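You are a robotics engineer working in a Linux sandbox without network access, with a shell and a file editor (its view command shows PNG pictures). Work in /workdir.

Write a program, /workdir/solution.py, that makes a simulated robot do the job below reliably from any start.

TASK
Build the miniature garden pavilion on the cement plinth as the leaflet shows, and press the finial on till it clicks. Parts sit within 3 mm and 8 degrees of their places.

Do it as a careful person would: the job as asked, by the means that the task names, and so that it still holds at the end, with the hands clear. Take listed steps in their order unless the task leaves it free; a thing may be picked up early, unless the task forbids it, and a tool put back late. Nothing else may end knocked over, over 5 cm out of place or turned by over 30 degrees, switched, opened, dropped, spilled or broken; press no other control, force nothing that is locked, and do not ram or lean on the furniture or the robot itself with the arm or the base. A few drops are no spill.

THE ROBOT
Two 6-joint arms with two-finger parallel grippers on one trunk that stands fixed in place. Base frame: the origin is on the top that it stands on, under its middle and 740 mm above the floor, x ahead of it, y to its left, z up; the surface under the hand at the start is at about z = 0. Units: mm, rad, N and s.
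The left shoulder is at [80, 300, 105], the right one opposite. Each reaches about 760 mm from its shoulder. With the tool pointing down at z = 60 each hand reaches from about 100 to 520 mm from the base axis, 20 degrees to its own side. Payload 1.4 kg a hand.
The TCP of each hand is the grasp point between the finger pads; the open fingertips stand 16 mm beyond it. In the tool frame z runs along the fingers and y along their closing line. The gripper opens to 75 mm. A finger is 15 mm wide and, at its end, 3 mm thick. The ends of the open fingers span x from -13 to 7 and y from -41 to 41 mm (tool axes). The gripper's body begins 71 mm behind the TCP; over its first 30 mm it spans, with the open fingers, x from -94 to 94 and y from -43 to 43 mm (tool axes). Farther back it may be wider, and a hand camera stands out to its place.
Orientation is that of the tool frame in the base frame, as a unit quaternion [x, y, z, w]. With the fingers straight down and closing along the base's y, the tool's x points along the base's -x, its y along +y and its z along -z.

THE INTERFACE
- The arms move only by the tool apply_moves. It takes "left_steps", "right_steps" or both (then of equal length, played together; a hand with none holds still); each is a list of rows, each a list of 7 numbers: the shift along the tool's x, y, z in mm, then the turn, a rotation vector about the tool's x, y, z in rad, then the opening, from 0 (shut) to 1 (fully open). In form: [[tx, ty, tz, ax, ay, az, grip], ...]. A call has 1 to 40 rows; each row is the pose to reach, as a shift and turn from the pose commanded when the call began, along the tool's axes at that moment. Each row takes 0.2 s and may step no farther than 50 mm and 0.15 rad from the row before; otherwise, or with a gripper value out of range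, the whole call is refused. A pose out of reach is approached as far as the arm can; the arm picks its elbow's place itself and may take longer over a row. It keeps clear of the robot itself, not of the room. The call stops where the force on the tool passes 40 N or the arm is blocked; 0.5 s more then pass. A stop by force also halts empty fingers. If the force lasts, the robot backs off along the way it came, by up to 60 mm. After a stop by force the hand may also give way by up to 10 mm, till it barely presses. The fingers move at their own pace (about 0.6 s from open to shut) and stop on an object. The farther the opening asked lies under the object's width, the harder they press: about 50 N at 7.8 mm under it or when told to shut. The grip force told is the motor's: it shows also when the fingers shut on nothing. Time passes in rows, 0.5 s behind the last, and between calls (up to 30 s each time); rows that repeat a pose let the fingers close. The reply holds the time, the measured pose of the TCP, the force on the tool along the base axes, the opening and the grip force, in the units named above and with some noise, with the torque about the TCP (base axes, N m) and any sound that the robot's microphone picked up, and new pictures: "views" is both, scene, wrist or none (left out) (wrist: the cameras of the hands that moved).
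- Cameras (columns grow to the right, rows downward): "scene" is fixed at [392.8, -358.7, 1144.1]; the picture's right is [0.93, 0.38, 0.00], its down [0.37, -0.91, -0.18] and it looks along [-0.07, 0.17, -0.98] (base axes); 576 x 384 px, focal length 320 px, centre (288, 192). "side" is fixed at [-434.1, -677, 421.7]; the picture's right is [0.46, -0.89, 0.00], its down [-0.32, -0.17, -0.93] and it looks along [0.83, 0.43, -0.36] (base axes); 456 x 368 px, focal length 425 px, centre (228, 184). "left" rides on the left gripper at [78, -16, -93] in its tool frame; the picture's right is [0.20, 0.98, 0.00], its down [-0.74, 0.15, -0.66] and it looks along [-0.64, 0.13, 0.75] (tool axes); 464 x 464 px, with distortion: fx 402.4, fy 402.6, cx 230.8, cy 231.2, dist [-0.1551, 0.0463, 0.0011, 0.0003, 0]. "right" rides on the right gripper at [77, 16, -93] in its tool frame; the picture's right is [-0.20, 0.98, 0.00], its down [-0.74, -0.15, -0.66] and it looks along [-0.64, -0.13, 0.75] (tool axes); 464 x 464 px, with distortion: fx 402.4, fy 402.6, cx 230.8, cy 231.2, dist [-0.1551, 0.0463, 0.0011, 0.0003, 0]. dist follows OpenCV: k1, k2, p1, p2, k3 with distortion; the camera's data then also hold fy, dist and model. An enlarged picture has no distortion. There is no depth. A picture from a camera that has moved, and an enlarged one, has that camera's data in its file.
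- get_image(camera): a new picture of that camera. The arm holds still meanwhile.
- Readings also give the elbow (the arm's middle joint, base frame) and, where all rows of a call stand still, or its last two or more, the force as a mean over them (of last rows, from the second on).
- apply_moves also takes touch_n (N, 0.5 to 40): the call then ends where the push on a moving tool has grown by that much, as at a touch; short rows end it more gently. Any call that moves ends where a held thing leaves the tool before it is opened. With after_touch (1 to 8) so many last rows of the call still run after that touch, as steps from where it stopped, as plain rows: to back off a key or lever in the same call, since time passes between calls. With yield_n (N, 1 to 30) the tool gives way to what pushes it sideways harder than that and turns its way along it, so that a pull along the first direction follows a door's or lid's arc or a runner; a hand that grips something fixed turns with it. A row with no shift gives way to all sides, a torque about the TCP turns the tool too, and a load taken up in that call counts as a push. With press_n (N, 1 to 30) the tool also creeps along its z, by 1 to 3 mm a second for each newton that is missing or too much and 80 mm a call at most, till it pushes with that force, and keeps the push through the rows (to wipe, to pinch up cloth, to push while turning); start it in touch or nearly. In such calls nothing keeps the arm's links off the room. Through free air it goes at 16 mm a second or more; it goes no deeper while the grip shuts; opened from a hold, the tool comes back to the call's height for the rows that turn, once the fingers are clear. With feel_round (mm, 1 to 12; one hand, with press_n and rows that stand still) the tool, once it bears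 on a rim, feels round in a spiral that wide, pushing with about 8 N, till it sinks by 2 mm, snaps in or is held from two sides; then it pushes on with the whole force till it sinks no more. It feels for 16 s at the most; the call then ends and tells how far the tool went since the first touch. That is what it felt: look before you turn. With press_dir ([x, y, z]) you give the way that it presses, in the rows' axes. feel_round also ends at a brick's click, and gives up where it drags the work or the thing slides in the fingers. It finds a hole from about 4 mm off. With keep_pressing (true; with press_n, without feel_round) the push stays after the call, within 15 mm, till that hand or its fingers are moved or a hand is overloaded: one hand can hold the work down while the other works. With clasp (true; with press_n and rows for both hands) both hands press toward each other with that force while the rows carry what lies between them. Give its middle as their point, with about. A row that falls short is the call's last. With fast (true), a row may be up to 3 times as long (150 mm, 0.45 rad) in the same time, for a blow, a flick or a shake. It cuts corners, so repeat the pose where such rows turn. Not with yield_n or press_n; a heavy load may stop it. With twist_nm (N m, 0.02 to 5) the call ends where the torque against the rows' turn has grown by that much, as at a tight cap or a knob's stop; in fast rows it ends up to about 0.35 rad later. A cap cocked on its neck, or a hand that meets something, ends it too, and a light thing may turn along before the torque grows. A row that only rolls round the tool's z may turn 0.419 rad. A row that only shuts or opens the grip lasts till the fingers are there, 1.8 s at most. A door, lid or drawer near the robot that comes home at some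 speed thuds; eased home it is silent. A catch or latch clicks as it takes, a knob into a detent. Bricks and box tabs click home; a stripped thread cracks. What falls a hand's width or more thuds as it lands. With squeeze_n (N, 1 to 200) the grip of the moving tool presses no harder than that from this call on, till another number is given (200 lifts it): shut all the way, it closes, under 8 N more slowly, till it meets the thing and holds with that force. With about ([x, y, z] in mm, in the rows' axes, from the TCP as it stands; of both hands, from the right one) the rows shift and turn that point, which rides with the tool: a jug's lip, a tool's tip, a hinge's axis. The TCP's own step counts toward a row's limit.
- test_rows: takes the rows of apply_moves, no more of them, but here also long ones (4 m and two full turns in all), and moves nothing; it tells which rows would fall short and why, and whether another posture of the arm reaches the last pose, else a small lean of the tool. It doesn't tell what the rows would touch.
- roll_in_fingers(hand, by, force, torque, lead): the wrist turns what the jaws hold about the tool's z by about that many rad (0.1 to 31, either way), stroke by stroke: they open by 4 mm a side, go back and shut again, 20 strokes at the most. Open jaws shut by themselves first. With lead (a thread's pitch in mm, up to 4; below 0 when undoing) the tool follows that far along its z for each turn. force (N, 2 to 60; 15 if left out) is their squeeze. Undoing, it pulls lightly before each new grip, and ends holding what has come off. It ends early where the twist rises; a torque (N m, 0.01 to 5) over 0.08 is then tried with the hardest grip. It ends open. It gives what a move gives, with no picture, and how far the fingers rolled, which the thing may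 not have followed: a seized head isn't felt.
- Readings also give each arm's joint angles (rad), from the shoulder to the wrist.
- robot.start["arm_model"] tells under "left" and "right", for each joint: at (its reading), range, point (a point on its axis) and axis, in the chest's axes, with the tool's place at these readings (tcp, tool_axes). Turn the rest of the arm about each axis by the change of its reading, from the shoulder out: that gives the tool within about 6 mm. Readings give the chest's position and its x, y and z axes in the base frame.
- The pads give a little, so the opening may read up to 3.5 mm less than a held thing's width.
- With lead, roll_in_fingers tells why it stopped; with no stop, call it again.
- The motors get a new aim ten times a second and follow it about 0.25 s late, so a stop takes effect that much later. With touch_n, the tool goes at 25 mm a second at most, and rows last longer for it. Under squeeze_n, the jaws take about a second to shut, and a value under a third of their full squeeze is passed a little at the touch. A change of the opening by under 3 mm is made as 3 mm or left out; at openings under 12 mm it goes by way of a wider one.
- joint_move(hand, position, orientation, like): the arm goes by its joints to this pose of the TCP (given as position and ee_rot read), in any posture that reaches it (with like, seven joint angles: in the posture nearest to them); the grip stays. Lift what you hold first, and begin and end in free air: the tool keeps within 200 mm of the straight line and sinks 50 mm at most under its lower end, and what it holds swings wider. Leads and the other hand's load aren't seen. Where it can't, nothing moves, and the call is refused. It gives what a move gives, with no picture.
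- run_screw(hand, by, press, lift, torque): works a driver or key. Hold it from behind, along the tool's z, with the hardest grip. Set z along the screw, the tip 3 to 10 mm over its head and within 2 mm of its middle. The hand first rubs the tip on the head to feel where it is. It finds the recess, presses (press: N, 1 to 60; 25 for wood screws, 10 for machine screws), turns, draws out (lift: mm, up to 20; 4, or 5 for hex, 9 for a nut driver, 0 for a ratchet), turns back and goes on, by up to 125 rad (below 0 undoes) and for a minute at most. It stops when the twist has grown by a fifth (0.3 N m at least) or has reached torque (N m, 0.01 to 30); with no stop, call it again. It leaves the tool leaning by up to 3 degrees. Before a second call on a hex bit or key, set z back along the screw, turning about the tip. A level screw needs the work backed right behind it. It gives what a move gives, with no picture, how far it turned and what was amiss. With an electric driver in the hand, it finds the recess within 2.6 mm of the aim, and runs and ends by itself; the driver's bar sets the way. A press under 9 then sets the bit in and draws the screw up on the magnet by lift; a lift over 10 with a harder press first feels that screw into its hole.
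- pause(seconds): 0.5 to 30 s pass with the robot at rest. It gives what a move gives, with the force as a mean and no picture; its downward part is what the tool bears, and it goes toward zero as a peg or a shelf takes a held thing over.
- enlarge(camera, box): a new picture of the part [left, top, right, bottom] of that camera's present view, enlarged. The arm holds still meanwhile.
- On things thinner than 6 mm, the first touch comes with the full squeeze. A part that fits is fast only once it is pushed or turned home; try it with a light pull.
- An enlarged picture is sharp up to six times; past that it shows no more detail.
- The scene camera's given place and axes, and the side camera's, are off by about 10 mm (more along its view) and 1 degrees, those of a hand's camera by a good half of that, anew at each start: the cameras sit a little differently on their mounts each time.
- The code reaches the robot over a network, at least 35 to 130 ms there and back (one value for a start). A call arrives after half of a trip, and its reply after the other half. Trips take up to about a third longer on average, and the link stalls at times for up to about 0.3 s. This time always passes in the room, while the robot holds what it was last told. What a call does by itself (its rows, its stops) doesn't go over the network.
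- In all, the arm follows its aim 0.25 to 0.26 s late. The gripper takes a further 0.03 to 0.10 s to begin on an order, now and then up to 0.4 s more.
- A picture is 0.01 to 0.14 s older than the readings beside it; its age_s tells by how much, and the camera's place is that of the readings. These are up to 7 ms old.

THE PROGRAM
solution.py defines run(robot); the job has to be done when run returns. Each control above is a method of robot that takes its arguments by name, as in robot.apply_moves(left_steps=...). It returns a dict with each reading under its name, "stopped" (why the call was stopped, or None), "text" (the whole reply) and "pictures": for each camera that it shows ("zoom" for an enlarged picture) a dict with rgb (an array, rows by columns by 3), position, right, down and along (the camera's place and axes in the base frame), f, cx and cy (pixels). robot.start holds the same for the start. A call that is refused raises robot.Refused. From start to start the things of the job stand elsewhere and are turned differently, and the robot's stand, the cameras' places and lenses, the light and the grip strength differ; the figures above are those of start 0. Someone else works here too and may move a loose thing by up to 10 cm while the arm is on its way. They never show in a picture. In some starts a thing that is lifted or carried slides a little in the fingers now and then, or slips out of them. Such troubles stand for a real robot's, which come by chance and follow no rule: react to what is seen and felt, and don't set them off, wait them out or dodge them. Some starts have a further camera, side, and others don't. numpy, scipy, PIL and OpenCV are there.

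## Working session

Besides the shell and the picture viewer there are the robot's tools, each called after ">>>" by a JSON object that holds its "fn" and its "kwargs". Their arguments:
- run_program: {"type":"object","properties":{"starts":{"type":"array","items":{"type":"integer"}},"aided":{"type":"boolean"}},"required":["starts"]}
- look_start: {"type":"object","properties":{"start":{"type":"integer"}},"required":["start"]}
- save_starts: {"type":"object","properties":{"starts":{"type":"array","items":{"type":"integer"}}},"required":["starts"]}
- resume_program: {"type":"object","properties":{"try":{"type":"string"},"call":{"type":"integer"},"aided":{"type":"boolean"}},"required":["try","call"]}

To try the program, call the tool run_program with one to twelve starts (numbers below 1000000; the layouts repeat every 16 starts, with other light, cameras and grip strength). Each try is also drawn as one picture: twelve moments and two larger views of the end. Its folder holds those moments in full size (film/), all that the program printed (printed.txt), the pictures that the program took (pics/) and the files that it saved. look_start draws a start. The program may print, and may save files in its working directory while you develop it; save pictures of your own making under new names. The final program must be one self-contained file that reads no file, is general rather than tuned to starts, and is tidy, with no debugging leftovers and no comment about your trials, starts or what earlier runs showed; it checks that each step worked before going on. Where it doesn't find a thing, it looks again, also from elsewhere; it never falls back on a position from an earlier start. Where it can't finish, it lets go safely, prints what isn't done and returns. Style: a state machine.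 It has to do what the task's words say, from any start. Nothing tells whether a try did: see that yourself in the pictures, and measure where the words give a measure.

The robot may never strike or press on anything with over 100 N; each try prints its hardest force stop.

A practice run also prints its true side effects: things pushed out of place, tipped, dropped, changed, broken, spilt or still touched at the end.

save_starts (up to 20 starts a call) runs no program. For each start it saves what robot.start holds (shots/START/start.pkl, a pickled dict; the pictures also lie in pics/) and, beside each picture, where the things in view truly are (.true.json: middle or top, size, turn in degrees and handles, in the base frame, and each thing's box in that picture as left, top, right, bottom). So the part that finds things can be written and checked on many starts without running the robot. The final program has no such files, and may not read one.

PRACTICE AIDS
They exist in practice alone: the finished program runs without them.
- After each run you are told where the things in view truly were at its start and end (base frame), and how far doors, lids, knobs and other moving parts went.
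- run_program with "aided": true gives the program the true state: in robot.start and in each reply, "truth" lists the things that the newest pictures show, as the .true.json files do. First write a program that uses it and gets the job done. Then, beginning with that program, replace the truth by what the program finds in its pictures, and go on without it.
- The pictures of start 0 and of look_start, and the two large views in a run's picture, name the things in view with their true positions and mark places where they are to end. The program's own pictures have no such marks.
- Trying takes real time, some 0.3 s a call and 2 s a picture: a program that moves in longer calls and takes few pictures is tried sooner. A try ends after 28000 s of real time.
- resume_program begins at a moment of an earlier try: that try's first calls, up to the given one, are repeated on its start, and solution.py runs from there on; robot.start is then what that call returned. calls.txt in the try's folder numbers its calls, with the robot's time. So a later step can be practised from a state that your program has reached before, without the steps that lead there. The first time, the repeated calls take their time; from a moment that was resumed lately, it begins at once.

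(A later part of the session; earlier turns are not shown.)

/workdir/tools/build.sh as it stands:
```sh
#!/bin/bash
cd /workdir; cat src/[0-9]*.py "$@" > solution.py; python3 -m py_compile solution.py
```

```bash
cd /workdir; cat src/25_parts.py src/50_room.py; cat dev/spy.py
```

```text
# ----------------------------------------------------------------------------
# The kit, and the leaflet's steps. Each thing's origin is under its middle;
# the plinth's is under the middle of the posts, with the step toward -y.
# ----------------------------------------------------------------------------

CORNERS = square(100)
TIER = 30.0


def plinth_shape():
    shape = Shape().block(rectangle(164, 194, 0, -15), 0, 14.5).block(square(136), 14.5, TIER)
    for x, y in CORNERS:
        shape.rim(square(17, x, y), TIER)
    for radius, x, y in (8.6, -29, -14), (8.6, 29, -14), (10.6, 0, 4):
        shape.rim(circle(radius, x, y), TIER)
    return shape.rim(rectangle(47.6, 33.2, 0, -87.2), 14.5)


def step_shape():
    shape = Shape().filler(rectangle(46, 32), 0, 12).filler(rectangle(46, 18, 0, 7), 12, 20)
    profile = np.array([(-16, 1), (-16, 12), (-2, 12), (-2, 20), (16, 20), (16, 1), (-16, 1)])
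    ends = [np.c_[np.full(len(profile), x), profile] for x in (-23, 23)]
    shape.lines += list(zip(*ends))[:-1]
    return shape.stroke(ends[0]).stroke(ends[1])


def post_shape():
    shape = Shape().block(square(16), 1, 12, top=False, sides=False).filler(square(14), 0, 1).filler(square(8), 12, 88)
    for x, y in square(2):
        shape.filler(square(5.5, 5.25 * x, 5.25 * y), 12, 91)
        shape.stroke(np.array([(8 * x, 8 * y, 1), (8 * x, 8 * y, 91)]))
        shape.stroke(np.array([(8 * x, 2.5 * y, 12), (8 * x, 2.5 * y, 91), (8 * x, 8 * y, 91),
                               (2.5 * x, 8 * y, 91), (2.5 * x, 8 * y, 12)]))
    return shape.lathe([(3.3, 88), (3.3, 98), (1.7, 100)], [2])


def frame_shape():
    shape = Shape()
    for width in 118, 84:
        shape.rim(square(width), 0).rim(square(width), 12)
        shape.lines += list(zip(at_height(square(width), 0), at_height(square(width), 12)))
    for side in -50.5, 50.5:
        shape.filler(rectangle(118, 17, 0, side), 0, 12).filler(rectangle(17, 118, side, 0), 0, 12)
    for x, y in CORNERS:
        shape.rim(circle(4, x, y, 16), 12)
    return shape


def large_roof_shape():
    shape = Shape().block(square(82.8), 2, 8, top=False).filler(square(79), 0, 2).block(square(156), 8, 12)
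    shape.loft(square(156), 12, square(90), 22, False, False, False).loft(square(90), 22, square(30), 41, False, False, False)
    return shape.block(square(30), 41, 62.6, foot=False).filler(square(27.2), 62.6, 64)


def small_roof_shape():
    shape = Shape().block(square(86), 0, 4).loft(square(86), 4, square(17.6), 25.5, False, False, False)
    return shape.lathe([(8, 25.5), (8, 40), (2.37, 40), (2.37, 47.5), (1.1, 49)], [0, 1])


def finial_shape():
    return Shape().lathe([(7.5, 0), (7.5, 10.4), (4.4, 13.5), (6.5, 16.6), (0.7, 27)], [0, 1, 3])


def leaflet_shape():
    low, high = rectangle(420, 193), rectangle(420, 2, 0, 57)
    face = np.vstack([at_height(low[:2], 0), at_height(high[1::-1], 265), at_height(low[:1], 0)])
    return Shape().solid(at_height(low, 0), at_height(high, 265)).stroke(face)


class Colour:
    def __init__(self, hues, saturations, lights=(0, 256)):
        self.hues, self.saturations, self.lights = hues, saturations, lights

    def is_like(self, other):
        return all(a[0] < b[1] and b[0] < a[1] for a, b in ((self.hues, other.hues), (self.saturations, other.saturations)))

    def mask(self, view):
        hue, saturation, light = view.colours
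        return (((hue - self.hues[0]) % 360 <= self.hues[1] - self.hues[0]) & (light > self.lights[0]) & (light < self.lights[1])
                & (saturation >= self.saturations[0]) & (saturation <= self.saturations[1]))


TOP = Colour((197, 245), (0.12, 0.6), (0, 240))
GREY = Colour((0, 360), (0, 0.15), (65, 256))
GREEN = Colour((140, 197), (0.25, 9))
RED = Colour((-20, 40), (0.22, 9))
ORANGE = Colour((15, 46), (0.38, 9))
BROWN = Colour((0, 55), (0.11, 0.55))
PINE = Colour((45, 80), (0.18, 9))
GOLD = Colour((62, 100), (0.3, 9))


class Kind:
    """turns: how often it looks the same in a turn about z (ROUND: always).
    holds: where it can be pinched, as the first arguments of Grasp.
    lying: the turns, in degrees, that take it from upright to the other ways in which it lies still."""

    def __init__(self, name, shape, colour, turns, holds=(), lying=()):
        self.name, self.shape, self.colour, self.turns, self.holds = name, shape, colour, turns, holds
        self.rests = [shape.resting(turn(vector * DEG)) for vector in (0 * Z, *lying)]

    def equals(self, T):
        return T @ flat_pose(0, 0, 0, np.arange(self.turns) * 2 * np.pi / self.turns)

    def yaws(self, rest, last):
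        """The turns on the top that are worth trying in a search, around the last one; the leaflet faces the robot."""
        middle, half = (-90 * DEG, 45) if self is LEAFLET else (last, 180 / self.turns if lean_of(rest) < 0.1 else 180)
        return middle + np.arange(-half, half + 1, 15 if self.shape.radius < 60 else 7.5) * DEG


def nearest_equal(kind, T, near):
    """Of the poses in which a thing at T looks the same, the one that is turned least against near."""
    angle = yaw_of(inverse(T) @ near)
    step = 2 * np.pi / kind.turns
    return T @ flat_pose(0, 0, 0, angle if kind.turns == ROUND else round(angle / step) * step)


ROUND = 24
PLINTH = Kind("plinth", plinth_shape(), GREY, 1)
RACK = Kind("parts holder", Shape().block(rectangle(230, 130), 0, 18), PINE, 2)
LEAFLET = Kind("leaflet", leaflet_shape(), GREY, 1)
STEP = Kind("step block", step_shape(), GREY, 1,
            [(0, 7, z, way, 46, cost) for z, cost in ((12, 0), (15.5, 1)) for way in (90, -90)]
            + [(0, 7, 17.5, way, 18, 2) for way in (0, 180)] + [(0, 0, 8, way, 32, 1) for way in (0, 180)],
            [-90 * X, 90 * Y, -90 * Y])
STOOL = Kind("drum stool", Shape().lathe([(7.1, 0), (7.85, 0.7), (7.85, 23.6), (7.1, 25)], [1, 2, 3]), GREEN, ROUND,
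             [(0, 0, 16, 0, 15.8, 0), (0, 0, 19.5, 0, 15.8, 0.7)], [90 * Y])
TABLE = Kind("miniature table", Shape().lathe([(10, 0), (10, 28), (15.6, 28), (15.6, 37)], [0, 2, 3]), GREY, ROUND,
             [(0, 0, 30, 0, 31.2, 0), (0, 0, 33, 0, 31.2, 0.7)], [79 * Y, 180 * Y])
POST = Kind("grooved post", post_shape(), RED, 4,
            [(0, 0, z, 0, 16, cost) for z, cost in ((42, 0.3), (58, 0), (76, 0.6))], [90 * Y])
SCREEN = Kind("lattice screen", Shape().block(rectangle(90.4, 4), 0, 70), PINE, 2,
              [(x, 0, z, 0, 4, abs(x) / 60 + cost) for x in (-26, 0, 26) for z, cost in ((24, 0.3), (42, 0), (58, 0.2))], [90 * X])
RAILING = Kind("low railing", Shape().block(rectangle(90.4, 4), 0, 32), PINE, 2,
               [(x, 0, z, 0, 4, abs(x) / 60 + cost) for x in (-26, 0, 26) for z, cost in ((21, 0), (25, 0.3))], [90 * X])
FRAME = Kind("beam frame", frame_shape(), BROWN, 4,
             [(0, y, z, 0, 17, cost) for y in (-50.5, 50.5) for z, cost in ((6, 0), (8, 0.4), (9.5, 1.5))])
LARGE_ROOF = Kind("large roof", large_roof_shape(), ORANGE, 4, [(0, 0, 50, 0, 30, 0), (0, 0, 54, 0, 30, 0.5)])
SMALL_ROOF = Kind("small roof", small_roof_shape(), ORANGE, 4,
                  [(0, 0, z, way, 16, cost) for z, cost in ((32, 0), (35, 0.6)) for way in range(0, 90, 15)])
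FINIAL = Kind("finial", finial_shape(), GOLD, ROUND, [(0, 0, 10, 0, 15, 0), (0, 0, 7.5, 90, 27, 2, 1), (0, 0, 7.5, -90, 27, 2, 1)], [97 * Y])


class Place:
    """A part's place; depth: how far it sinks from where it first meets its seat; on: the parts that make the seat."""

    def __init__(self, kind, x, y, z, depth, on=None, degrees=0):
        self.kind, self.T, self.depth, self.on = kind, flat_pose(x, y, z, degrees * DEG), depth, on


LEAFLET_STEPS = [
    [Place(STEP, 0, -87.2, 7, 7.5)],
    [Place(STOOL, -29, -14, 18, 12), Place(STOOL, 29, -14, 18, 12), Place(TABLE, 0, 4, 18, 12)],
    [Place(POST, x, y, 18, 12) for x, y in CORNERS],
    [Place(SCREEN, 0, 50, TIER, 80, POST)],
    [Place(RAILING, x, 0, TIER, 80, POST, 90) for x in (-50, 50)],
    [Place(FRAME, 0, 0, 110, 8, POST)],
    [Place(LARGE_ROOF, 0, 0, 114, 8, FRAME)],
    [Place(SMALL_ROOF, 0, 0, 171.5, 6.5, LARGE_ROOF)],
    [Place(FINIAL, 0, 0, 211.5, 9, SMALL_ROOF)],
]
RACK_SLOTS = ([Place(POST, x, -45, 6, 12) for x in (-90, -30, 30, 90)]
              + [Place(RAILING, x, 5, 6, 12) for x in (-55, 55)] + [Place(SCREEN, 0, 47, 6, 12)])


# ----------------------------------------------------------------------------
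# Planning: a height map of what stands on the table, and ways that keep clear of it.
# ----------------------------------------------------------------------------

class Room:
    """bodies: (shape, pose) pairs; bounds: the part of the room that the arms keep to; spheres: the other arm,
    which they keep so far apart from; cramped: by how much each of the clearances may fall short."""
    CELL, ORIGIN, SIZE = 2.0, np.array([-400.0, -1000.0]), (660, 1000)
    MARGINS = np.array([2, 6, 12, 20, 32, 46, 52, 60, 70])
    FLOOR, LINK = -1.0, 5
    COSTS = np.array([np.inf, 3.0, 1.0, 0.25, 0.0])

    def __init__(self, bodies, bounds, spheres, apart):
        self.spheres, self.apart, self.cramped = spheres, apart, np.zeros(3)
        self.top = np.full(self.SIZE, 900.0, np.float32)
        low, high = self.cells(np.array(bounds))
        self.top[low[0]:high[0], low[1]:high[1]] = self.FLOOR
        for shape, T in bodies:
            for corners, faces in zip(shape.solids, shape.faces):
                self.paint(carry(T, corners), faces @ inverse(T))
        maps, grown, steps = [], self.top, 0
        for margin in self.MARGINS:
            while steps * self.CELL < margin:
                grown = cv2.dilate(grown, cv2.getStructuringElement((cv2.MORPH_RECT, cv2.MORPH_CROSS, cv2.MORPH_CROSS)[steps % 3], (3, 3)))
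                steps += 1
            maps.append(grown + (0.75 * margin - 0.5))
        self.maps = np.array(maps, np.float32)

    def cells(self, points):
        return np.clip(((points[..., :2] - self.ORIGIN) / self.CELL + 0.5).astype(int), 0, np.array(self.SIZE) - 1)

    def paint(self, corners, faces):
        low, high = self.cells(corners.min(0)), self.cells(corners.max(0)) + 1
        grid = np.stack(np.mgrid[low[0]:high[0], low[1]:high[1]], -1) * self.CELL + self.ORIGIN
        slope = np.where(np.abs(faces[:, 2]) < 1e-3, 1e-3, faces[:, 2])
        z = -(grid @ faces[:, :2].T + faces[:, 3] - 0.05) / slope
        top, bottom = z[..., slope > 0].min(-1), z[..., slope < 0].max(-1)
        patch = self.top[low[0]:high[0], low[1]:high[1]]
        np.maximum(patch, np.where(top >= bottom, top, self.FLOOR), out=patch)

    def freedom(self, points, grades):
        """For each set of points: 0 if one is closer than its margin, up to 4 if all keep three margins more."""
        cells = self.cells(points)
        cells = cells[..., 0] * self.SIZE[1] + cells[..., 1] + grades * self.top.size
        return sum((points[..., 2] > self.maps.take(cells + k * self.top.size)).all(-1).astype(int) for k in range(4))

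    def headroom(self, points):
        """How far points could sink before one meets something; below 0 if they stick in something."""
        return (points[:, 2] - self.maps[0][tuple(self.cells(points).T)]).min()

    def measure(self, arm, q, opening, load=None):
        """For each posture: its freedom, and its clearances from the arm itself, the other arm and the upright joint's axis."""
        def nearest(points, centres):
            return np.linalg.norm(points[..., None, :] - centres[..., None, :, :], axis=-1).min((-1, -2))

        points, grades = gripper_cloud(round(opening), arm.camera_side)
        if load is not None:
            points, grades = np.vstack([points, load]), np.r_[grades, np.zeros(len(load), int)]
        tools, bones = arm.tool_at(q), arm.bones(q)
        points, palm, camera = [carry(tools, each) for each in (points, PALM[None], arm.told_mount[None, :3, 3] - 25 * Z)]
        skin, upper_arm = points[..., 5::12, :], np.concatenate([bones[..., :1, :] - 55 * Z, bones[..., :8, :]], -2)
        own = np.min([nearest(palm, upper_arm) - 124, nearest(camera, upper_arm) - 70, nearest(skin, upper_arm) - 50], 0)
        other = np.minimum(nearest(np.concatenate([palm, bones], -2), self.spheres), nearest(np.concatenate([camera, skin], -2), self.spheres) + 40)
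        freedom = np.minimum(self.freedom(points, grades), self.freedom(bones[..., 3:, :], self.LINK))
        return freedom, np.stack([own, other - self.apart, arm.chain.outreach(q) - 40], -1)

    def cost(self, arm, q, opening, load=None):
        """What each posture costs for coming near things, the other arm or the arm itself."""
        freedom, clearances = self.measure(arm, q, opening, load)
        return self.COSTS[np.minimum(freedom, np.clip((clearances + self.cramped).min(-1) // 8 + 1, 0, 4).astype(int))]


def rising(arm, tools, straight):
    """Joint paths away from tool poses: straight up, then by the shoulder alone, which is always in reach."""
    column = arm.solve(shifted(tools[..., None, :, :], Z * np.linspace(0, straight, int(straight / 14) + 2)[:, None]))
    lever = np.linalg.norm(tools[..., :2, 3] - arm.chain.base[:2], axis=-1)
    swing = np.array([10, 22, 36, 52]) / np.maximum(lever[..., None], 250)
    return np.concatenate([column, column[..., -1:, :] - swing[..., None] * np.eye(6)[SHOULDER]], -2)


def approach_costs(arm, room, tools, straight, opening):
    """What it costs to bring the tool down to each of these poses, and away again."""
    paths = rising(arm, tools, straight)
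    costs = arm.chain.strain(paths).max(-1)
    for pick in slice(0, 1), slice(1, None):
        open_ = np.isfinite(costs)
        if open_.any():
            costs[open_] += room.cost(arm, paths[open_][:, pick], opening).mean(-1)
    return costs


def route(arm, room, goal, escape=4):
    """A joint path through free air from where the arm is to goal, or None.
    escape: for how many of its first steps it may be too near to something."""
    def through(*stops):
        stops = [arm.q, *stops, goal]
        legs = [np.linspace(a, b, int(np.abs(b - a).max() / (1.6 * DEG)) + 2)[1:] for a, b in zip(stops, stops[1:])]
        path = np.vstack(legs)
        costs = room.cost(arm, path, arm.opening, arm.load())
        leaving = np.logical_and.accumulate(~np.isfinite(costs)) & (np.arange(len(path)) < escape)
        return np.where(leaving, 10, costs).sum() + 0.03 * len(path), path

    def raised(q, degrees):
        return np.clip(q - np.eye(6)[SHOULDER] * degrees * DEG, *(arm.chain.limits + [0.08, -0.08]).T)

    room.cramped[0] = max(room.cramped[0], 10 - room.measure(arm, goal, arm.opening, arm.load())[1][0])
    tries = [through()]
    for first, last in (5, 5), (12, 12), (22, 22), (35, 35), (10, 35), (35, 10), (55, 55):
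        if min(cost for cost, _ in tries) > 0.03 * len(tries[0][1]) + 1.2:
            tries.append(through(raised(arm.q, first), raised(goal, last)))
    random = np.random.default_rng(0)
    if not np.isfinite(min(cost for cost, _ in tries)):
        tries.append(through(raised(arm.q, 10), np.r_[arm.q[0], arm.HOME[1:]], np.r_[goal[0], arm.HOME[1:]], raised(goal, 10)))
    for _ in range(60):
        if not np.isfinite(min(cost for cost, _ in tries)):
            middle = raised((arm.q + goal + arm.HOME) / 3 + random.normal(size=6) * 0.4, 0)
            tries.append(through(raised(arm.q, random.uniform(0, 30)), middle, raised(goal, random.uniform(0, 30))))
    cost, path = min(tries, key=lambda each: each[0])
    return path if np.isfinite(cost) else None


def viewpoints(arm, room, point, nearest, farthest, count, aslant=False):
    """Postures, as unlike each other as may be, in which the hand's camera looks at a point from well clear of things.
    aslant: more from the side than from above, and with the point anywhere around the picture's middle."""
    random, mount, n = np.random.default_rng(int(arm.reply["t"])), arm.camera.local, 900 if aslant else 300
    bearing = np.arctan2(*(point - arm.chain.base)[1::-1])
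    R = tool_axes(bearing + random.uniform(-1, 1, n) * (95 if aslant else 60) * DEG, random.uniform(-10 if aslant else -25, 42, n) * DEG)
    seen = np.c_[random.uniform((-0.3, -0.4), (0.3, 0.15), (n, 2)) * aslant, np.ones(n)] * random.uniform(nearest, farthest, (n, 1))
    tools = pose(R, point - (R @ carry(mount, seen)[..., None])[..., 0])
    costs = approach_costs(arm, room, shifted(tools, -Z * 40), 0, FULL_GAP) + arm.chain.strain(arm.solve(tools))
    postures = arm.solve(tools[np.argsort(costs)[:min(np.isfinite(costs).sum(), 8 * count)]])
    chosen = list(postures[:1])
    while 0 < len(chosen) < min(count, len(postures)):
        chosen.append(postures[np.linalg.norm(postures[:, None] - chosen, axis=2).min(1).argmax()])
    return chosen


class Grasp:
    """A pinch at (x, y, z) across a width, with the hand's heading and tilt in degrees, on a part that
    stands upright or lies in one of its other ways. T: the tool's pose in the part's frame.
    It costs more the more it is tilted, and the nearer the part's foot comes to the edge of the camera's picture."""

    def __init__(self, kind, tilt, x, y, z, heading, width, cost, lying=0):
        R = tool_axes(heading * DEG, tilt * DEG)
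        self.T = (inverse(kind.rests[lying]) if lying else np.eye(4)) @ pose(R, np.array([x, y, z]) - R @ PAD)
        foot = PAD - z * R[2] - [79, 0, -94]
        off_centre = 41 + np.arctan2(foot[0], foot[2]) / DEG
        self.tilt, self.width = tilt, width
        self.cost = cost + (min(abs(tilt - 12), 60) / 40) ** 2 + 3 * (tilt < -40) + np.clip((off_centre - 21) / 6, 0, 1.5) ** 2


@lru_cache(maxsize=None)
def grasps_of(kind):
    return np.array([Grasp(kind, tilt, *hold) for hold in kind.holds for tilt in range(-120, 121, 10)])


BULB_GRASPS = np.array([Grasp(FINIAL, tilt, 0, 0, 18.5, 0, 13, 0) for tilt in range(0, 71, 10)])


def grasp_costs(arm, room, kind, T, grasps, straight, play):
    """For each of these grasps on a part at T: the cost of its best way in, and the tool's pose for that."""
    tools = kind.equals(T) @ np.array([grasp.T for grasp in grasps]).reshape(-1, 1, 4, 4)
    widths, costs = np.array([grasp.width for grasp in grasps]), np.full(tools.shape[:2], np.inf)
    for width in set(widths):
        some = (widths == width)[:, None] & (tools[..., 2, 2] < 0.3) & (np.abs(tools[..., 2, 1]) < 0.4)
        costs[some] = approach_costs(arm, room, tools[some], straight, min(width + play, FULL_GAP))
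    return costs.min(1), tools[np.arange(len(tools)), costs.argmin(1)]


# ---- development only: logs, overlays, checkpoints ----
import re,pickle,time,traceback,os,glob
_LOG=open('dev.txt','w');_N=[0];_T0=time.time();_SEEN=[];_U=[0];_C=[0];_LAST=[None];_SIGHTS=[]
def _say(*a): __import__("builtins").print(f'{time.time()-_T0:4.0f}',*a,file=_LOG,flush=True)
def _r(v,n=1): return ' '.join(f'{x:.{n}f}' for x in np.ravel(v)).join('()')
def _g(d): return _r(np.r_[d[:3],d[3:]/DEG])
def _wrap(cls,name,after=None,before=None):
    if not hasattr(cls,name): return
    f=getattr(cls,name)
    def g(s,*a,**k):
        c=before(s,*a,**k) if before else None
        r=f(s,*a,**k)
        if after: after(s,r,c,*a,**k)
        return r
    g.__name__=name;setattr(cls,name,g)
def _flush():
    if not _SEEN: return
    v=_SEEN[0][0].view;k=1.5 if v.size[0]<500 else 1;im=cv2.resize(v.rgb[:,:,::-1].copy(),None,fx=k,fy=k,interpolation=cv2.INTER_CUBIC)
    for s,col in _SEEN:
        s=Sight(s.view,s.shape,s.T,s.covariance,s.beside,s.before)
        if s.sample(3/k):
            p=np.clip(np.round((s.pixels()+.5)*k-.5),0,np.array(im.shape[1::-1])-1).astype(int);im[p[:,1],p[:,0]]=col
    cv2.imwrite(f'v{v.n:03d}.jpg',im,[1,88]);_SEEN.clear()
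def _mark(s,col):
    if _SEEN and _SEEN[0][0].view is not s.view: _flush()
    _SEEN.append((s,col))
def _vinit(s,r,c,*a):
    _N[0]+=1;s.n=_N[0]
    if _KEEP and s.size[0]<600: cv2.imwrite(f'r{s.n:03d}.jpg',s.rgb[:,:,::-1],[1,97,cv2.IMWRITE_JPEG_SAMPLING_FACTOR,cv2.IMWRITE_JPEG_SAMPLING_FACTOR_444])
_KEEP=True
_wrap(View,'__init__',_vinit)
def _pic(a,v,c,*x,**k):
    d=gap(a.chain.forward(c),a.chain.forward(a.q))
    if length(d[:3])>.8: _say('     picture moved',_g(d))
    v.arm=dict(side=a.side,q=a.q,aim=a.aim,held=a.held and a.held.kind.name,mount=a.told_mount,F=a.reply[a.side+'_contact_force'],gap=a.gap)
_wrap(Arm,'picture',_pic,lambda a,*x,**k:a.q)
def _srch(s,r,c,*a): _LAST[0]=s
_wrap(Sight,'search',_srch)
def _note(name,s,ok): _SIGHTS.append(dict(name=name,ok=ok,n=s.view.n,f=s.view.f,centre=s.view.centre,T=s.T,expected=s.expected,cov=s.covariance,beside=list(s.beside),before=list(s.before),merit=s.merit,camera=s.view.camera.T,info=s.information,pull=s.pull,arm=getattr(s.view,'arm',None)))
def _took(w,r,c,f,s):
    name=getattr(getattr(f,'kind',0),'name','fingers');_note(name,s,True)
    _mark(s,(0,255,0));_say(f'    v{s.view.n}',name,f'm{s.merit:.2f} n{len(s.points)} s{s.strain:.0f}',_g(gap(s.expected,s.T)))
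_wrap(World,'take_in',_took)
def _obs(w,r,c,t,v,*a):
    if r is not True and _LAST[0] is not c: s=_LAST[0];_note(t.kind.name,s,False);_mark(s,(255,0,255));_say(f'    v{v.n}',t.kind.name,r,f'm{s.merit:.2f} n{len(s.points)}',_r(s.shares(t.kind.colour),2))
_wrap(World,'observe',_obs,lambda w,t,v,*a:_LAST[0])
_wrap(World,'find',lambda w,r,c,t,v,*a,**k:_say('   find',t.kind.name,r,_r(t.middle) if r else '',f'yaw {yaw_of(t.T)/DEG:.0f} lean {lean_of(t.T)/DEG:.0f}' if r else ''))
def _registry():
    R={}
    for n,k in globals().items():
        if isinstance(k,Kind):
            R[n]=k;R[n+'.shape']=k.shape
            for i,g in enumerate(grasps_of(k)): R[f'{n}.g{i}']=g
        elif isinstance(k,Colour): R[n]=k
    for i,g in enumerate(BULB_GRASPS): R[f'bulb{i}']=g
    for i,p in enumerate(p for s in LEAFLET_STEPS for p in s): R[f'place{i}']=p
    return R
_REG=_registry();_IDS={id(v):k for k,v in _REG.items()}
class _P(pickle.Pickler):
    def persistent_id(s,o):
        if isinstance(o,_Robot): return 'robot'
        if isinstance(o,View): return 'none'
        if isinstance(o,type) and o.__module__==Job.__module__: return 'class:'+o.__name__
        return _IDS.get(id(o))
    def reducer_override(s,o):
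        if not isinstance(o,type) and type(o).__module__==Job.__module__ and hasattr(o,'__dict__') and not callable(o):
            import copyreg
            return copyreg._reconstructor,(type(o),object,None),{k:({a:b for a,b in v.items() if a!='pictures'} if k=='reply' else v) for k,v in o.__dict__.items()}
        return NotImplemented
class _Un(pickle.Unpickler):
    def persistent_load(s,p): return s.robot if p=='robot' else None if p=='none' else globals()[p[6:]] if p.startswith('class:') else _REG.get(p)
def _state(n):
    def f(s,*a):
        _say(f'[{n}] t={max(x.reply["t"] for x in s.world.arms):.0f} call={_C[0]}')
        if n in _STATES:
            with open(f'ck{_C[0]:04d}_{n}.pkl','wb') as o: _P(o).dump((s,_N[0],s.robot.first,s.world.top()))
    return f
_STATES='trace fold_arms survey sweep calibrate choose pick bring set_down check press recover put_away report hook pull judge_plinth'.split()
for _n in _STATES: _wrap(Job,_n,None,_state(_n))
def _chosen(s,r,c):
    e=s.errand
    if e and r.__name__ in('pick','bring','set_down'): _say('  errand',e.part.kind.name,e.arm.side,'tilt',e.grasp.tilt,'hold',_r(carry(e.grasp.T,PAD)),'cost',round(e.cost,1),'drop',e.drop,'place',_r(e.place.T[:3,3]) if e.place else None)
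_wrap(Job,'choose',_chosen)
def _jp(s,r,c):
    e=s.errand
    if s.origin is not None: _say('  plinth',_g(gap(s.origin,s.world.plinth.T@PLINTH_MIDDLE)),'goal',s.stand is not None and _g(gap(s.origin,s.stand)),e and (e.arm.side,_r(e.socket),_r(e.way@s.origin[:3,:3]),round(lean_of(e.pick)/DEG)))
_wrap(Job,'judge_plinth',_jp)
_wrap(Job,'post_watcher',lambda s,r,c:_say('  watcher',s.watcher and _r(s.watcher.camera.T[:3,3]-s.errand.part.middle,0),'own',_r(s.errand.arm.camera.T[:3,3]-s.errand.part.middle,0)))
_wrap(Arm,'lean',lambda a,r,c,p,f:_say('     lean',_r(f),'lag',_r((a.aim-a.q)/DEG),'tool',_r(a.tool.T[:3,3]),_F(a)))
_wrap(Arm,'strive',lambda a,r,c,g:_say('     strive',_r(a.tool_at(g)[:3,3]-a.tool.T[:3,3]),_F(a)))
_print=print
def print(*a,**k):
    _print(*a,**k)
    if not k: _say('>>',*a)
_wrap(Job,'calibrate',lambda s,r,c:_say('  offsets',_r(s.errand.arm.joints.terms/DEG,2),'stand',_g(gap(np.eye(4),s.errand.arm.stand.local)),'hand',_g(gap(np.eye(4),s.errand.arm.hand.local)),'mount',_g(gap(s.errand.arm.told_mount,s.errand.arm.camera.local))))
def _F(arm): return 'F'+_r(arm.reply[arm.side+'_contact_force'])
def _where(n): return lambda s,r,c:_say(f'  {n} ->{r.__name__} call={_C[0]}',_g(gap(s.over_rim(0),s.errand.part.T)),_F(s.errand.arm),f'runups {_U[0]-c} aim {_r(s.aim.offset@s.over_rim(0)[:2,:2])}' if n=='hover' else '')
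for _n in 'hover dip seek sink'.split(): _wrap(Job,_n,_where(_n),lambda s:_U[0])
def _ru(a,r,c,goal,*x): _U[0]+=1;_say('     runup',_r((a.q-goal)/DEG,2),_r(a.tool.T[:3,3]-a.tool_at(goal)[:3,3]))
_wrap(Arm,'run_up',_ru)
_wrap(Job,'reach',lambda s,r,c:_say('  around',_g(s.pad_offset()),'runups',_U[0]-c),lambda s:_U[0])
_wrap(Job,'check',lambda s,r,c:_say('  checked',_g(gap(s.errand.place.T,s.errand.part.local)),'at',_r(s.errand.part.middle)))
_wrap(Arm,'grip',lambda a,r,c,o,*x:_say('  grip',o,a.gap))
class _Robot:
    def __init__(s,r): s.r=r;s.start=r.start;s.first=r.start;s.Refused=r.Refused
    def __getattr__(s,n):
        f=getattr(s.r,n)
        def g(**k):
            r=f(**k);_C[0]+=1
            extra={a:b for a,b in r.items() if a not in s.start and a not in('truth','taken','stopped','stops so far') and not a.endswith(('mean force',)) and not any(w in a for w in('joints allow','of its own','stopped in'))}
            if re.search('sound|click|thud|hear',r.get('text','')): _say('  SOUND',[l for l in r['text'].split('\n') if re.search('sound|click|thud|hear',l)])
            if n!='test_rows' and (r.get('stopped') or extra): _say('  !!',n,r.get('stopped'),extra)
            return r
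        return g
def _dump():
    for s in _SIGHTS:
        for k in 'beside','before': s[k]=[(_IDS.get(id(a)) or (a.solids if isinstance(a,Shape) else (a.centres,a.radius)),T,h) for a,T,h in s[k]]
    pickle.dump(_SIGHTS,open('sights.pkl','wb'))
def _resumed(robot):
    """The job of the checkpoint named in /workdir/resume.txt, and the state to go on with."""
    name=open('/workdir/resume.txt').read().strip();u=_Un(open(name,'rb'));u.robot=robot
    job,_N[0],robot.first,top=u.load();robot.start=robot.first;_C[0]=int(name.split('ck')[-1][:4]);state=name.split('ck')[-1][5:-4]
    job.world.top=lambda:top;_IDS[id(job.world.top)]='none'
    new=Job(robot)
    for a,b in [(job.world.scene,new.world.scene)]+[(a.camera,b.camera) for a,b in zip(job.world.arms,new.world.arms)]: a.cast=b.cast
    for a,b in [(job,new),(job.world,new.world),*zip(job.world.arms,new.world.arms)]:
        for k,v in b.__dict__.items(): a.__dict__.setdefault(k,v)
    return job,state
def run(robot):
    spy=_Robot(robot)
    if robot.start['t']>0:
        job,state=_resumed(spy)
        job.fold_arms=(lambda:_probe(job)) if '_probe' in globals() else getattr(job,state);_IDS[id(job.fold_arms)]='none'
    else: job=Job(spy);pickle.dump({k:v for k,v in robot.start.items() if k!='pictures'},open('start.pkl','wb'))
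    try: job.run()
    except Exception: _say(traceback.format_exc());raise
    finally: _flush();_dump();_say('END',_C[0],'calls',job.tries,'tries')
```

```bash
cd /workdir; cat src/45_arm.py; cat dev/t_stop.py; cat dev/ck.py; ls runs | tr '\n' ' '
```

```text
# ----------------------------------------------------------------------------
# Driving an arm whose joints are soft, stick, and stand off their readings.
# ----------------------------------------------------------------------------

class Trouble(Exception):
    """A step did not go as it should."""


class Joints(Frame):
    """The tool's pose as the joints give it. What is learnt is how far each joint stands from its reading:
    by a fixed angle, by its give under load, and by its backlash."""
    USUAL = np.array([[0, 0, 0, 0, 0, 0], [0, 0.04, 0.04, 0.4, 0.4, 0.4], [-0.12, -0.06, -0.06, -0.06, -0.06, -0.06]]) * DEG
    DOUBT = np.array([[1, 1.5, 1.5, 2, 2, 2], [0, 0.05, 0.05, 0.25, 0.25, 0.25], [0.12, 0.08, 0.08, 0.1, 0.1, 0.1]]) * DEG

    def __init__(self, belief, parent, chain):
        super().__init__(belief, parent, np.eye(4), np.diag(self.DOUBT.ravel() ** 2))
        self.chain, self.terms = chain, self.USUAL
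        self.read(*np.zeros((3, 6)))

    def read(self, q, drive, push):
        """drive: which way each motor pulls, from -1 to 1; push: its torque beyond weight and friction, in N m."""
        self.q, self.push, self.causes = q, push, np.array([np.ones(6), self.chain.weight(q) - push, drive])
        self.change(np.zeros(self.terms.size))

    def change(self, by):
        self.terms = self.terms + by.reshape(self.terms.shape)
        self.offsets = (self.terms * self.causes).sum(0)
        self.local = self.chain.forward(self.q + self.offsets)

    def own_rates(self):
        J = adjoint(pose(self.local[:3, :3].T)) @ self.chain.jacobian(self.q + self.offsets)
        return np.hstack([J * cause for cause in self.causes])


class Arm:
    HOME = np.array([0, -56, 140, -52, 90, 0]) * DEG
    FRICTION = np.array([0.35, 0.85, 1.2, 0.8, 0.7, 0.5]) * DEG
    STIFFNESS = np.array([100, 85, 85, 15, 15, 15]) * 1000.0
    FOLD = np.array([0, 0, 1, 1, 0, 0]) * DEG
    SLACK = spread(0.5, 0.12)

    def __init__(self, robot, belief, side, sounds):
        self.robot, self.side, self.camera_side = robot, side, 1 if side == "right" else -1
        self.chain = Chain(robot.start, side)
        about_base = adjoint(pose(p=self.chain.base))
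        self.stand = Frame(belief, None, np.eye(4), about_base @ spread((1, 1, 2), (0.9, 0.9, 0.3)) @ about_base.T)
        self.joints = Joints(belief, self.stand, self.chain)
        self.hand = Frame(belief, self.joints, np.eye(4), spread(2, 0.5))
        self.tool = Frame(belief, self.hand, np.eye(4), self.SLACK)
        self.aim, self.opening, self.held = np.array(robot.start[side + "_joint angles"])[JOINTS], FULL_GAP, None
        self.skew, self.sounds, self.adrift = np.zeros(3), sounds, False
        self.note(robot.start)
        self.forget_lag()
        self.told_mount = inverse(self.chain.forward(self.q)) @ told_pose(robot.start["pictures"][side])
        self.camera = Camera(belief, self.tool, self.told_mount, spread((2.5, 3.5, 7), 0.3), robot.start["pictures"][side])

    @property
    def q(self):
        return self.joints.q

    def read(self, T):
        """Takes a new reading of the tool's pose; what was known of its slack fades as the joints move."""
        q = self.chain.solve(T)
        lag = self.aim - q
        push = np.sign(lag) * np.maximum(np.abs(lag) - 1.4 * self.FRICTION, 0) * self.STIFFNESS / 1000
        moved = np.abs(q - self.q).max() / DEG + 10 * np.abs(push - self.joints.push).max()
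        self.tool.fade(np.exp(-moved / 50 - 0.15 * min(moved, 1)), self.SLACK)
        self.joints.read(q, np.clip(lag / self.FRICTION, -1, 1), push)

    def listen(self, reply):
        self.sounds += re.findall("snap|click|pop", str(reply.get("heard")))

    def note(self, reply):
        self.reply, self.gap = reply, reply[self.side + "_finger_gap"]
        self.listen(reply)
        by_joints = self.chain.forward(np.array(reply[self.side + "_joint angles"])[JOINTS])[:3, :3]
        told = Rotation.from_quat(reply[self.side + "_ee_rot"]).as_matrix()
        self.read(pose(nearest_rotation(by_joints + told), reply[self.side + "_position"] + self.skew))

    def solve(self, T):
        """The joint readings at which the tool truly has the pose T."""
        return self.chain.solve(inverse(self.stand.T) @ T @ inverse(self.hand.local @ self.tool.local)) - self.joints.offsets

    def tool_at(self, q):
        return self.stand.T @ self.chain.forward(q + self.joints.offsets) @ (self.hand.local @ self.tool.local)

    def bones(self, q):
        return carry(self.stand.T, self.chain.bones(q + self.joints.offsets))

    def balls(self, q):
        """Points that fill the arm and its hand, to within 45 mm."""
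        hand = np.array([(x, y, z) for x, z in ((0, -10), (-60, -65), (0, -75)) for y in (-40, 40)] + [(75, 0, -100)])
        return np.concatenate([self.bones(q), carry(self.tool_at(q), hand)], -2)

    def load(self):
        """Points on what the hand holds, in its tool's frame."""
        return self.held and carry(self.held.local, np.vstack([self.held.shape.corners[::3], self.held.shape.skin[::4]]))

    def covers(self):
        """(shape, pose) of the hand and the arm, as they hide things from the other hand's camera."""
        return [(gripper_shape(round(self.gap)), self.tool.T), (Balls(np.vstack([self.bones(self.q), self.camera.T[:3, 3]]), 40), np.eye(4))]

    def picture(self, point=None, radius=np.inf):
        """A view from the hand's camera, of a ball or of all that it sees; enlarging takes the distortion out.
        The camera's place tells the tool's pose best, and skew keeps the other readings in line with it."""
        seen = Z if point is None else carry(inverse(self.camera.T), point)
        reply = self.robot.enlarge(camera=self.side, box=box_around(self.robot.start["pictures"][self.side], seen, radius))
        self.listen(reply)
        picture = reply["pictures"]["zoom"]
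        T = told_pose(picture) @ inverse(self.told_mount)
        self.skew = self.skew + 0.7 * np.clip((T - self.chain.forward(self.q))[:3, 3], -3, 3)
        self.read(T)
        return View(picture, self.camera)

    def within_reach(self, postures):
        if not np.isfinite(postures).all():
            raise Trouble(f"the {self.side} arm can't reach that far")
        return postures

    def rows(self, aims):
        """Joint aims as the robot takes them: as steps from the present aim."""
        origin = self.chain.forward(self.aim)
        return {self.side + "_steps": [[*gap(origin, T).tolist(), self.opening / FULL_GAP] for T in self.chain.forward(aims)]}

    def leeway(self, q):
        """Asks the robot by how many degrees, up to 5, elbow and wrist could fold beyond a posture."""
        aims = np.vstack([np.linspace(self.aim, q, 11)[1:], q + np.arange(1, 6)[:, None] * self.FOLD])
        short = re.search(r"short: row ([\d, ]+)", self.robot.test_rows(**self.rows(aims))["text"])
        barred = [int(row) - 10 for row in re.findall(r"\d+", short[1])] if short else []
        return min([max(degrees - 1, 0) for degrees in barred if degrees >= 0], default=5)

    def play(self, aims):
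        """Sends joint aims, one a row; returns why the robot stopped, or None."""
        aims = self.within_reach(np.vstack([self.aim, aims]))
        tools, rows = self.chain.forward(aims), []
        for k in range(1, len(aims)):
            step = gap(tools[k - 1], tools[k])
            rows += list(np.linspace(aims[k - 1], aims[k], int(max(length(step[:3]) / 45, length(step[3:]) / 0.135)) + 2)[1:])
        for first in range(0, len(rows), 40):
            batch = np.array(rows[first:first + 40])
            reply = self.robot.apply_moves(**self.rows(batch))
            short = next((reply[key] for key in reply if key.startswith(self.side + " hand out of reach")), None)
            stopped, self.adrift = reply["stopped"] or short, self.adrift or bool(short)
            self.aim = np.array(reply[self.side + "_joint angles"])[JOINTS] if stopped else batch[-1]
            self.note(reply)
            if stopped:
                return stopped

    def play_through(self, aims):
        stopped = self.play(aims)
        if stopped:
            raise Trouble(f"the {self.side} arm was stopped: {stopped}")

    def lead(self, path, pace):
        """Aims for a joint path at pace mm a row, each ahead of its joint by as much as that is known to lag;
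        and which way each joint moves last, or 0 if that is hardly at all."""
        path = self.within_reach(np.vstack([self.q, path]))
        steps = np.maximum(np.linalg.norm(np.diff(self.chain.forward(path)[:, :3, 3], axis=0), axis=1),
                           np.abs(np.diff(path, axis=0)).max(1) * 400)
        marks = np.r_[0, np.cumsum(steps + 1e-6)]
        at = np.linspace(0, marks[-1], int(marks[-1] / pace) + 2)
        path = np.stack([np.interp(at, marks, joint) for joint in path.T], 1)
        aims, ways, run = [], np.zeros(6), np.zeros(6)
        for before, q in zip(path, path[1:]):
            now = np.where(np.abs(q - before) > 0.04 * DEG, np.sign(q - before), ways)
            ways, run = now, np.where(now == ways, run, 0) + np.abs(q - before)
            aims.append(q + (self.lag[1] * (1 + ways) + self.lag[-1] * (1 - ways)) / 2)
        return aims, ways * (run > 0.6 * DEG)

    def move(self, path, pace=40.0, rest=2):
        """Follows a joint path; if it rests for some rows at the end, it learns how far the joints lag."""
        aims, ways = self.lead(path, pace)
        self.play_through(aims + aims[-1:] * rest)
        for way, lag in self.lag.items() if rest else ():
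            lag += 0.4 * (ways == way) * np.clip(self.aim - self.q - lag, -0.8 * DEG, 0.8 * DEG)

    def run_up(self, goal):
        """Comes to a posture with all joints from the same side each time, so that their lag repeats and is learnt."""
        J = self.chain.jacobian(goal)[:3]
        backs = np.array([(a, -1.3, b, c, d, 1) for a in (-0.7, 0.7) for b in (-1, 1) for c in (-1, 1) for d in (-1, 1)]) * DEG
        shifts = backs @ J.T
        back = backs[(np.linalg.norm(shifts[:, :2], axis=1) + 3 * np.maximum(7 - shifts[:, 2], 0)).argmin()]
        aims, aim = self.lead([goal + back], 6)[0], goal + np.where(back < 0, self.lag[1], self.lag[-1])
        self.play_through(aims + aims[-1:] * 3 + [aim + back * part for part in (0.75, 0.5, 0.25, 0, 0, 0, 0, 0)])
        for lag in self.lag.values():
            lag += 0.4 * np.clip(goal - self.q, -0.8 * DEG, 0.8 * DEG)

    def jump(self, q):
        """Goes to a posture by the robot's own means, which also sets its aim for certain."""
        T = self.chain.forward(q)
        self.note(self.robot.joint_move(hand=self.side, position=T[:3, 3].tolist(), like=np.insert(q, 2, 0).tolist(),
                                        orientation=Rotation.from_matrix(T[:3, :3]).as_quat().tolist()))
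        self.aim, self.adrift = q, False

    def anchor(self):
        """In free air: sets the robot's aim anew if it may have come apart from the one that is kept here."""
        if self.adrift or (np.abs(self.aim - self.q) > self.FRICTION + 2.2 * DEG).any():
            self.jump(self.q)
            self.forget_lag()

    def forget_lag(self):
        self.lag = {1: self.FRICTION.copy(), -1: -self.FRICTION}

    def lean(self, point, force):
        """How far the aim has to lie beyond the joints for the tool to put this force on a point."""
        return force @ self.chain.jacobian(self.q + self.joints.offsets, point)[:3] / self.STIFFNESS

    def strive(self, goal):
        """One step toward a posture against a load: the aim moves on by most of what is missing."""
        return self.play(self.aim + 0.8 * (goal - self.q) * np.array([[1 / 3], [2 / 3], [1], [1]]))

    def relax(self):
        """Eases the aim back to where the arm is, so that it neither pushes nor moves when the fingers open."""
        for _ in range(8):
            beyond = (np.abs(self.aim - self.q) - self.FRICTION).max() / DEG
            if beyond < 1.5 or self.play(np.linspace(self.aim, (self.aim + self.q) / 2, int(beyond) + 2)[1:]):
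                break
        self.play(np.linspace(self.aim, self.q + (self.lag[1] + self.lag[-1]) / 2, 3)[1:])

    def grip(self, opening):
        self.opening = opening
        self.play([self.aim] * 3)
from ck import *
import time,sys
from multiprocessing import Pool
Arm.leeway=lambda s,q:5 if Room([],[(-380,-900),(900,900)],np.ones((1,3))*5000,0).measure(s,q,75)[1][0]>-12 else 0
RUNS='041_start98 041_start101 041_start103 041_start106'.split()
def stage(run,kind):
    for c in sorted(glob.glob(f'/workdir/runs/{run}/ck*_bring.pkl')):
        j=load(c.split('runs/')[1])
        if j.errand.part.kind is kind: return j
def one(a):
    run,kn,ri,seed=a;kind=globals()[kn];j=stage(run,kind);w=j.world;part,place=j.errand.part,j.errand.place
    arm=j.errand.arm;arm.held=None;part.known=False;rnd=np.random.default_rng(seed)
    for x in w.arms: x.joints.read(x.HOME,np.zeros(6),np.zeros(6))
    room=w.room(arm)
    while 1:
        T=flat_pose(*(w.plinth.middle[:2]+rnd.uniform(-190,190,2)),0,rnd.uniform(0,6.3))@kind.rests[ri]
        if room.freedom(carry(T,kind.shape.skin)*[1,1,0]+3*Z,0)>0 and T[0,3]>120: break
    out=[];t=time.time()
    for step in range(5):
        w.lay(part,T,1,1);w.snug=False
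        e=plan(w,place,[part],[])
        if e is None: w.snug=True;e=plan(w,place,[part],[]);out.append('snug')
        if e is None: out.append('NONE' if any(np.isfinite(pick_costs(w,x,part)[0]).any() for x in w.arms) else 'NOPICK');break
        out.append(f'{e.grasp.tilt}>{"OK" if e.place else round(lean_of(e.put)/DEG)}({e.cost:.0f})')
        if e.place: break
        T=e.put
    return f'{kn}{ri} {run[-3:]} {time.time()-t:.0f}s '+' '.join(out)
if __name__=='__main__':
    jobs=[(run,kn,ri,k) for kn in sys.argv[1:] for ri in range(len(globals()[kn].rests)) if ri or kn=='POST' for k,run in enumerate(RUNS)]
    with Pool(2) as p:
        for r in p.imap(one,jobs): sys.stdout.write(r+'\n');sys.stdout.flush()
from core import *
import os,types,re
def load(path):
    """offline: the job of a checkpoint"""
    src=open('/workdir/dev/spy.py').read().replace("open('dev.txt','w')","sys.stdout")
    import core
    g=vars(core)
    if '_Un' not in g: exec(src,g);g['_KEEP']=False
    path=glob.glob('/workdir/runs/'+path+'*')[0]
    robot=types.SimpleNamespace(Refused=KeyError)
    u=g['_Un'](open(path,'rb'));u.robot=robot
    job,n,first,top=u.load();robot.start=robot.first=first;job.world.top=lambda:top
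    for c in [job.world.scene]+[a.camera for a in job.world.arms]: c.__dict__.setdefault('cast',np.zeros(2))
    for a in job.world.arms: a.__dict__.setdefault('adrift',False)
    job.world.__dict__.setdefault('snug',False)
    return job
002_start1 003_start1 004_start1 005_start1 006_start13 007_start13 008_start13 009_start13 010_start13 011_start13 012_start0 013_start17 013_start18 013_start19 013_start20 013_start21 013_start22 013_start23 013_start24 014_start25 014_start26 014_start27 014_start28 014_start29 014_start30 014_start31 015_start13 016_start13 017_start13 018_start17 018_start29 019_start29 020_start29 021_start17 021_start29 022_start18 022_start29 023_start18 023_start19 024_start19 025_start32 025_start34 025_start41 025_start42 026_start34 026_start42 027_start34 028_start13 028_start42 029_start48 029_start54 029_start55 029_start59 030_start48 030_start54 030_start55 030_start56 030_start57 030_start62 031_start0 033_start0 034_start62 035_start42 036_start65 036_start66 036_start67 036_start78 037_start68 037_start69 037_start76 037_start79 038_start68 038_start69 038_start76 038_start79 039_start81 039_start83 039_start84 039_start94 040_start81 041_start101 041_start102 041_start103 041_start104 041_start105 041_start106 041_start96 041_start98 
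```

```bash
cd /workdir; cp -r src old/src_042; tools/build.sh dev/spy.py; wc -l solution.py
```

```text
2563 solution.py
```

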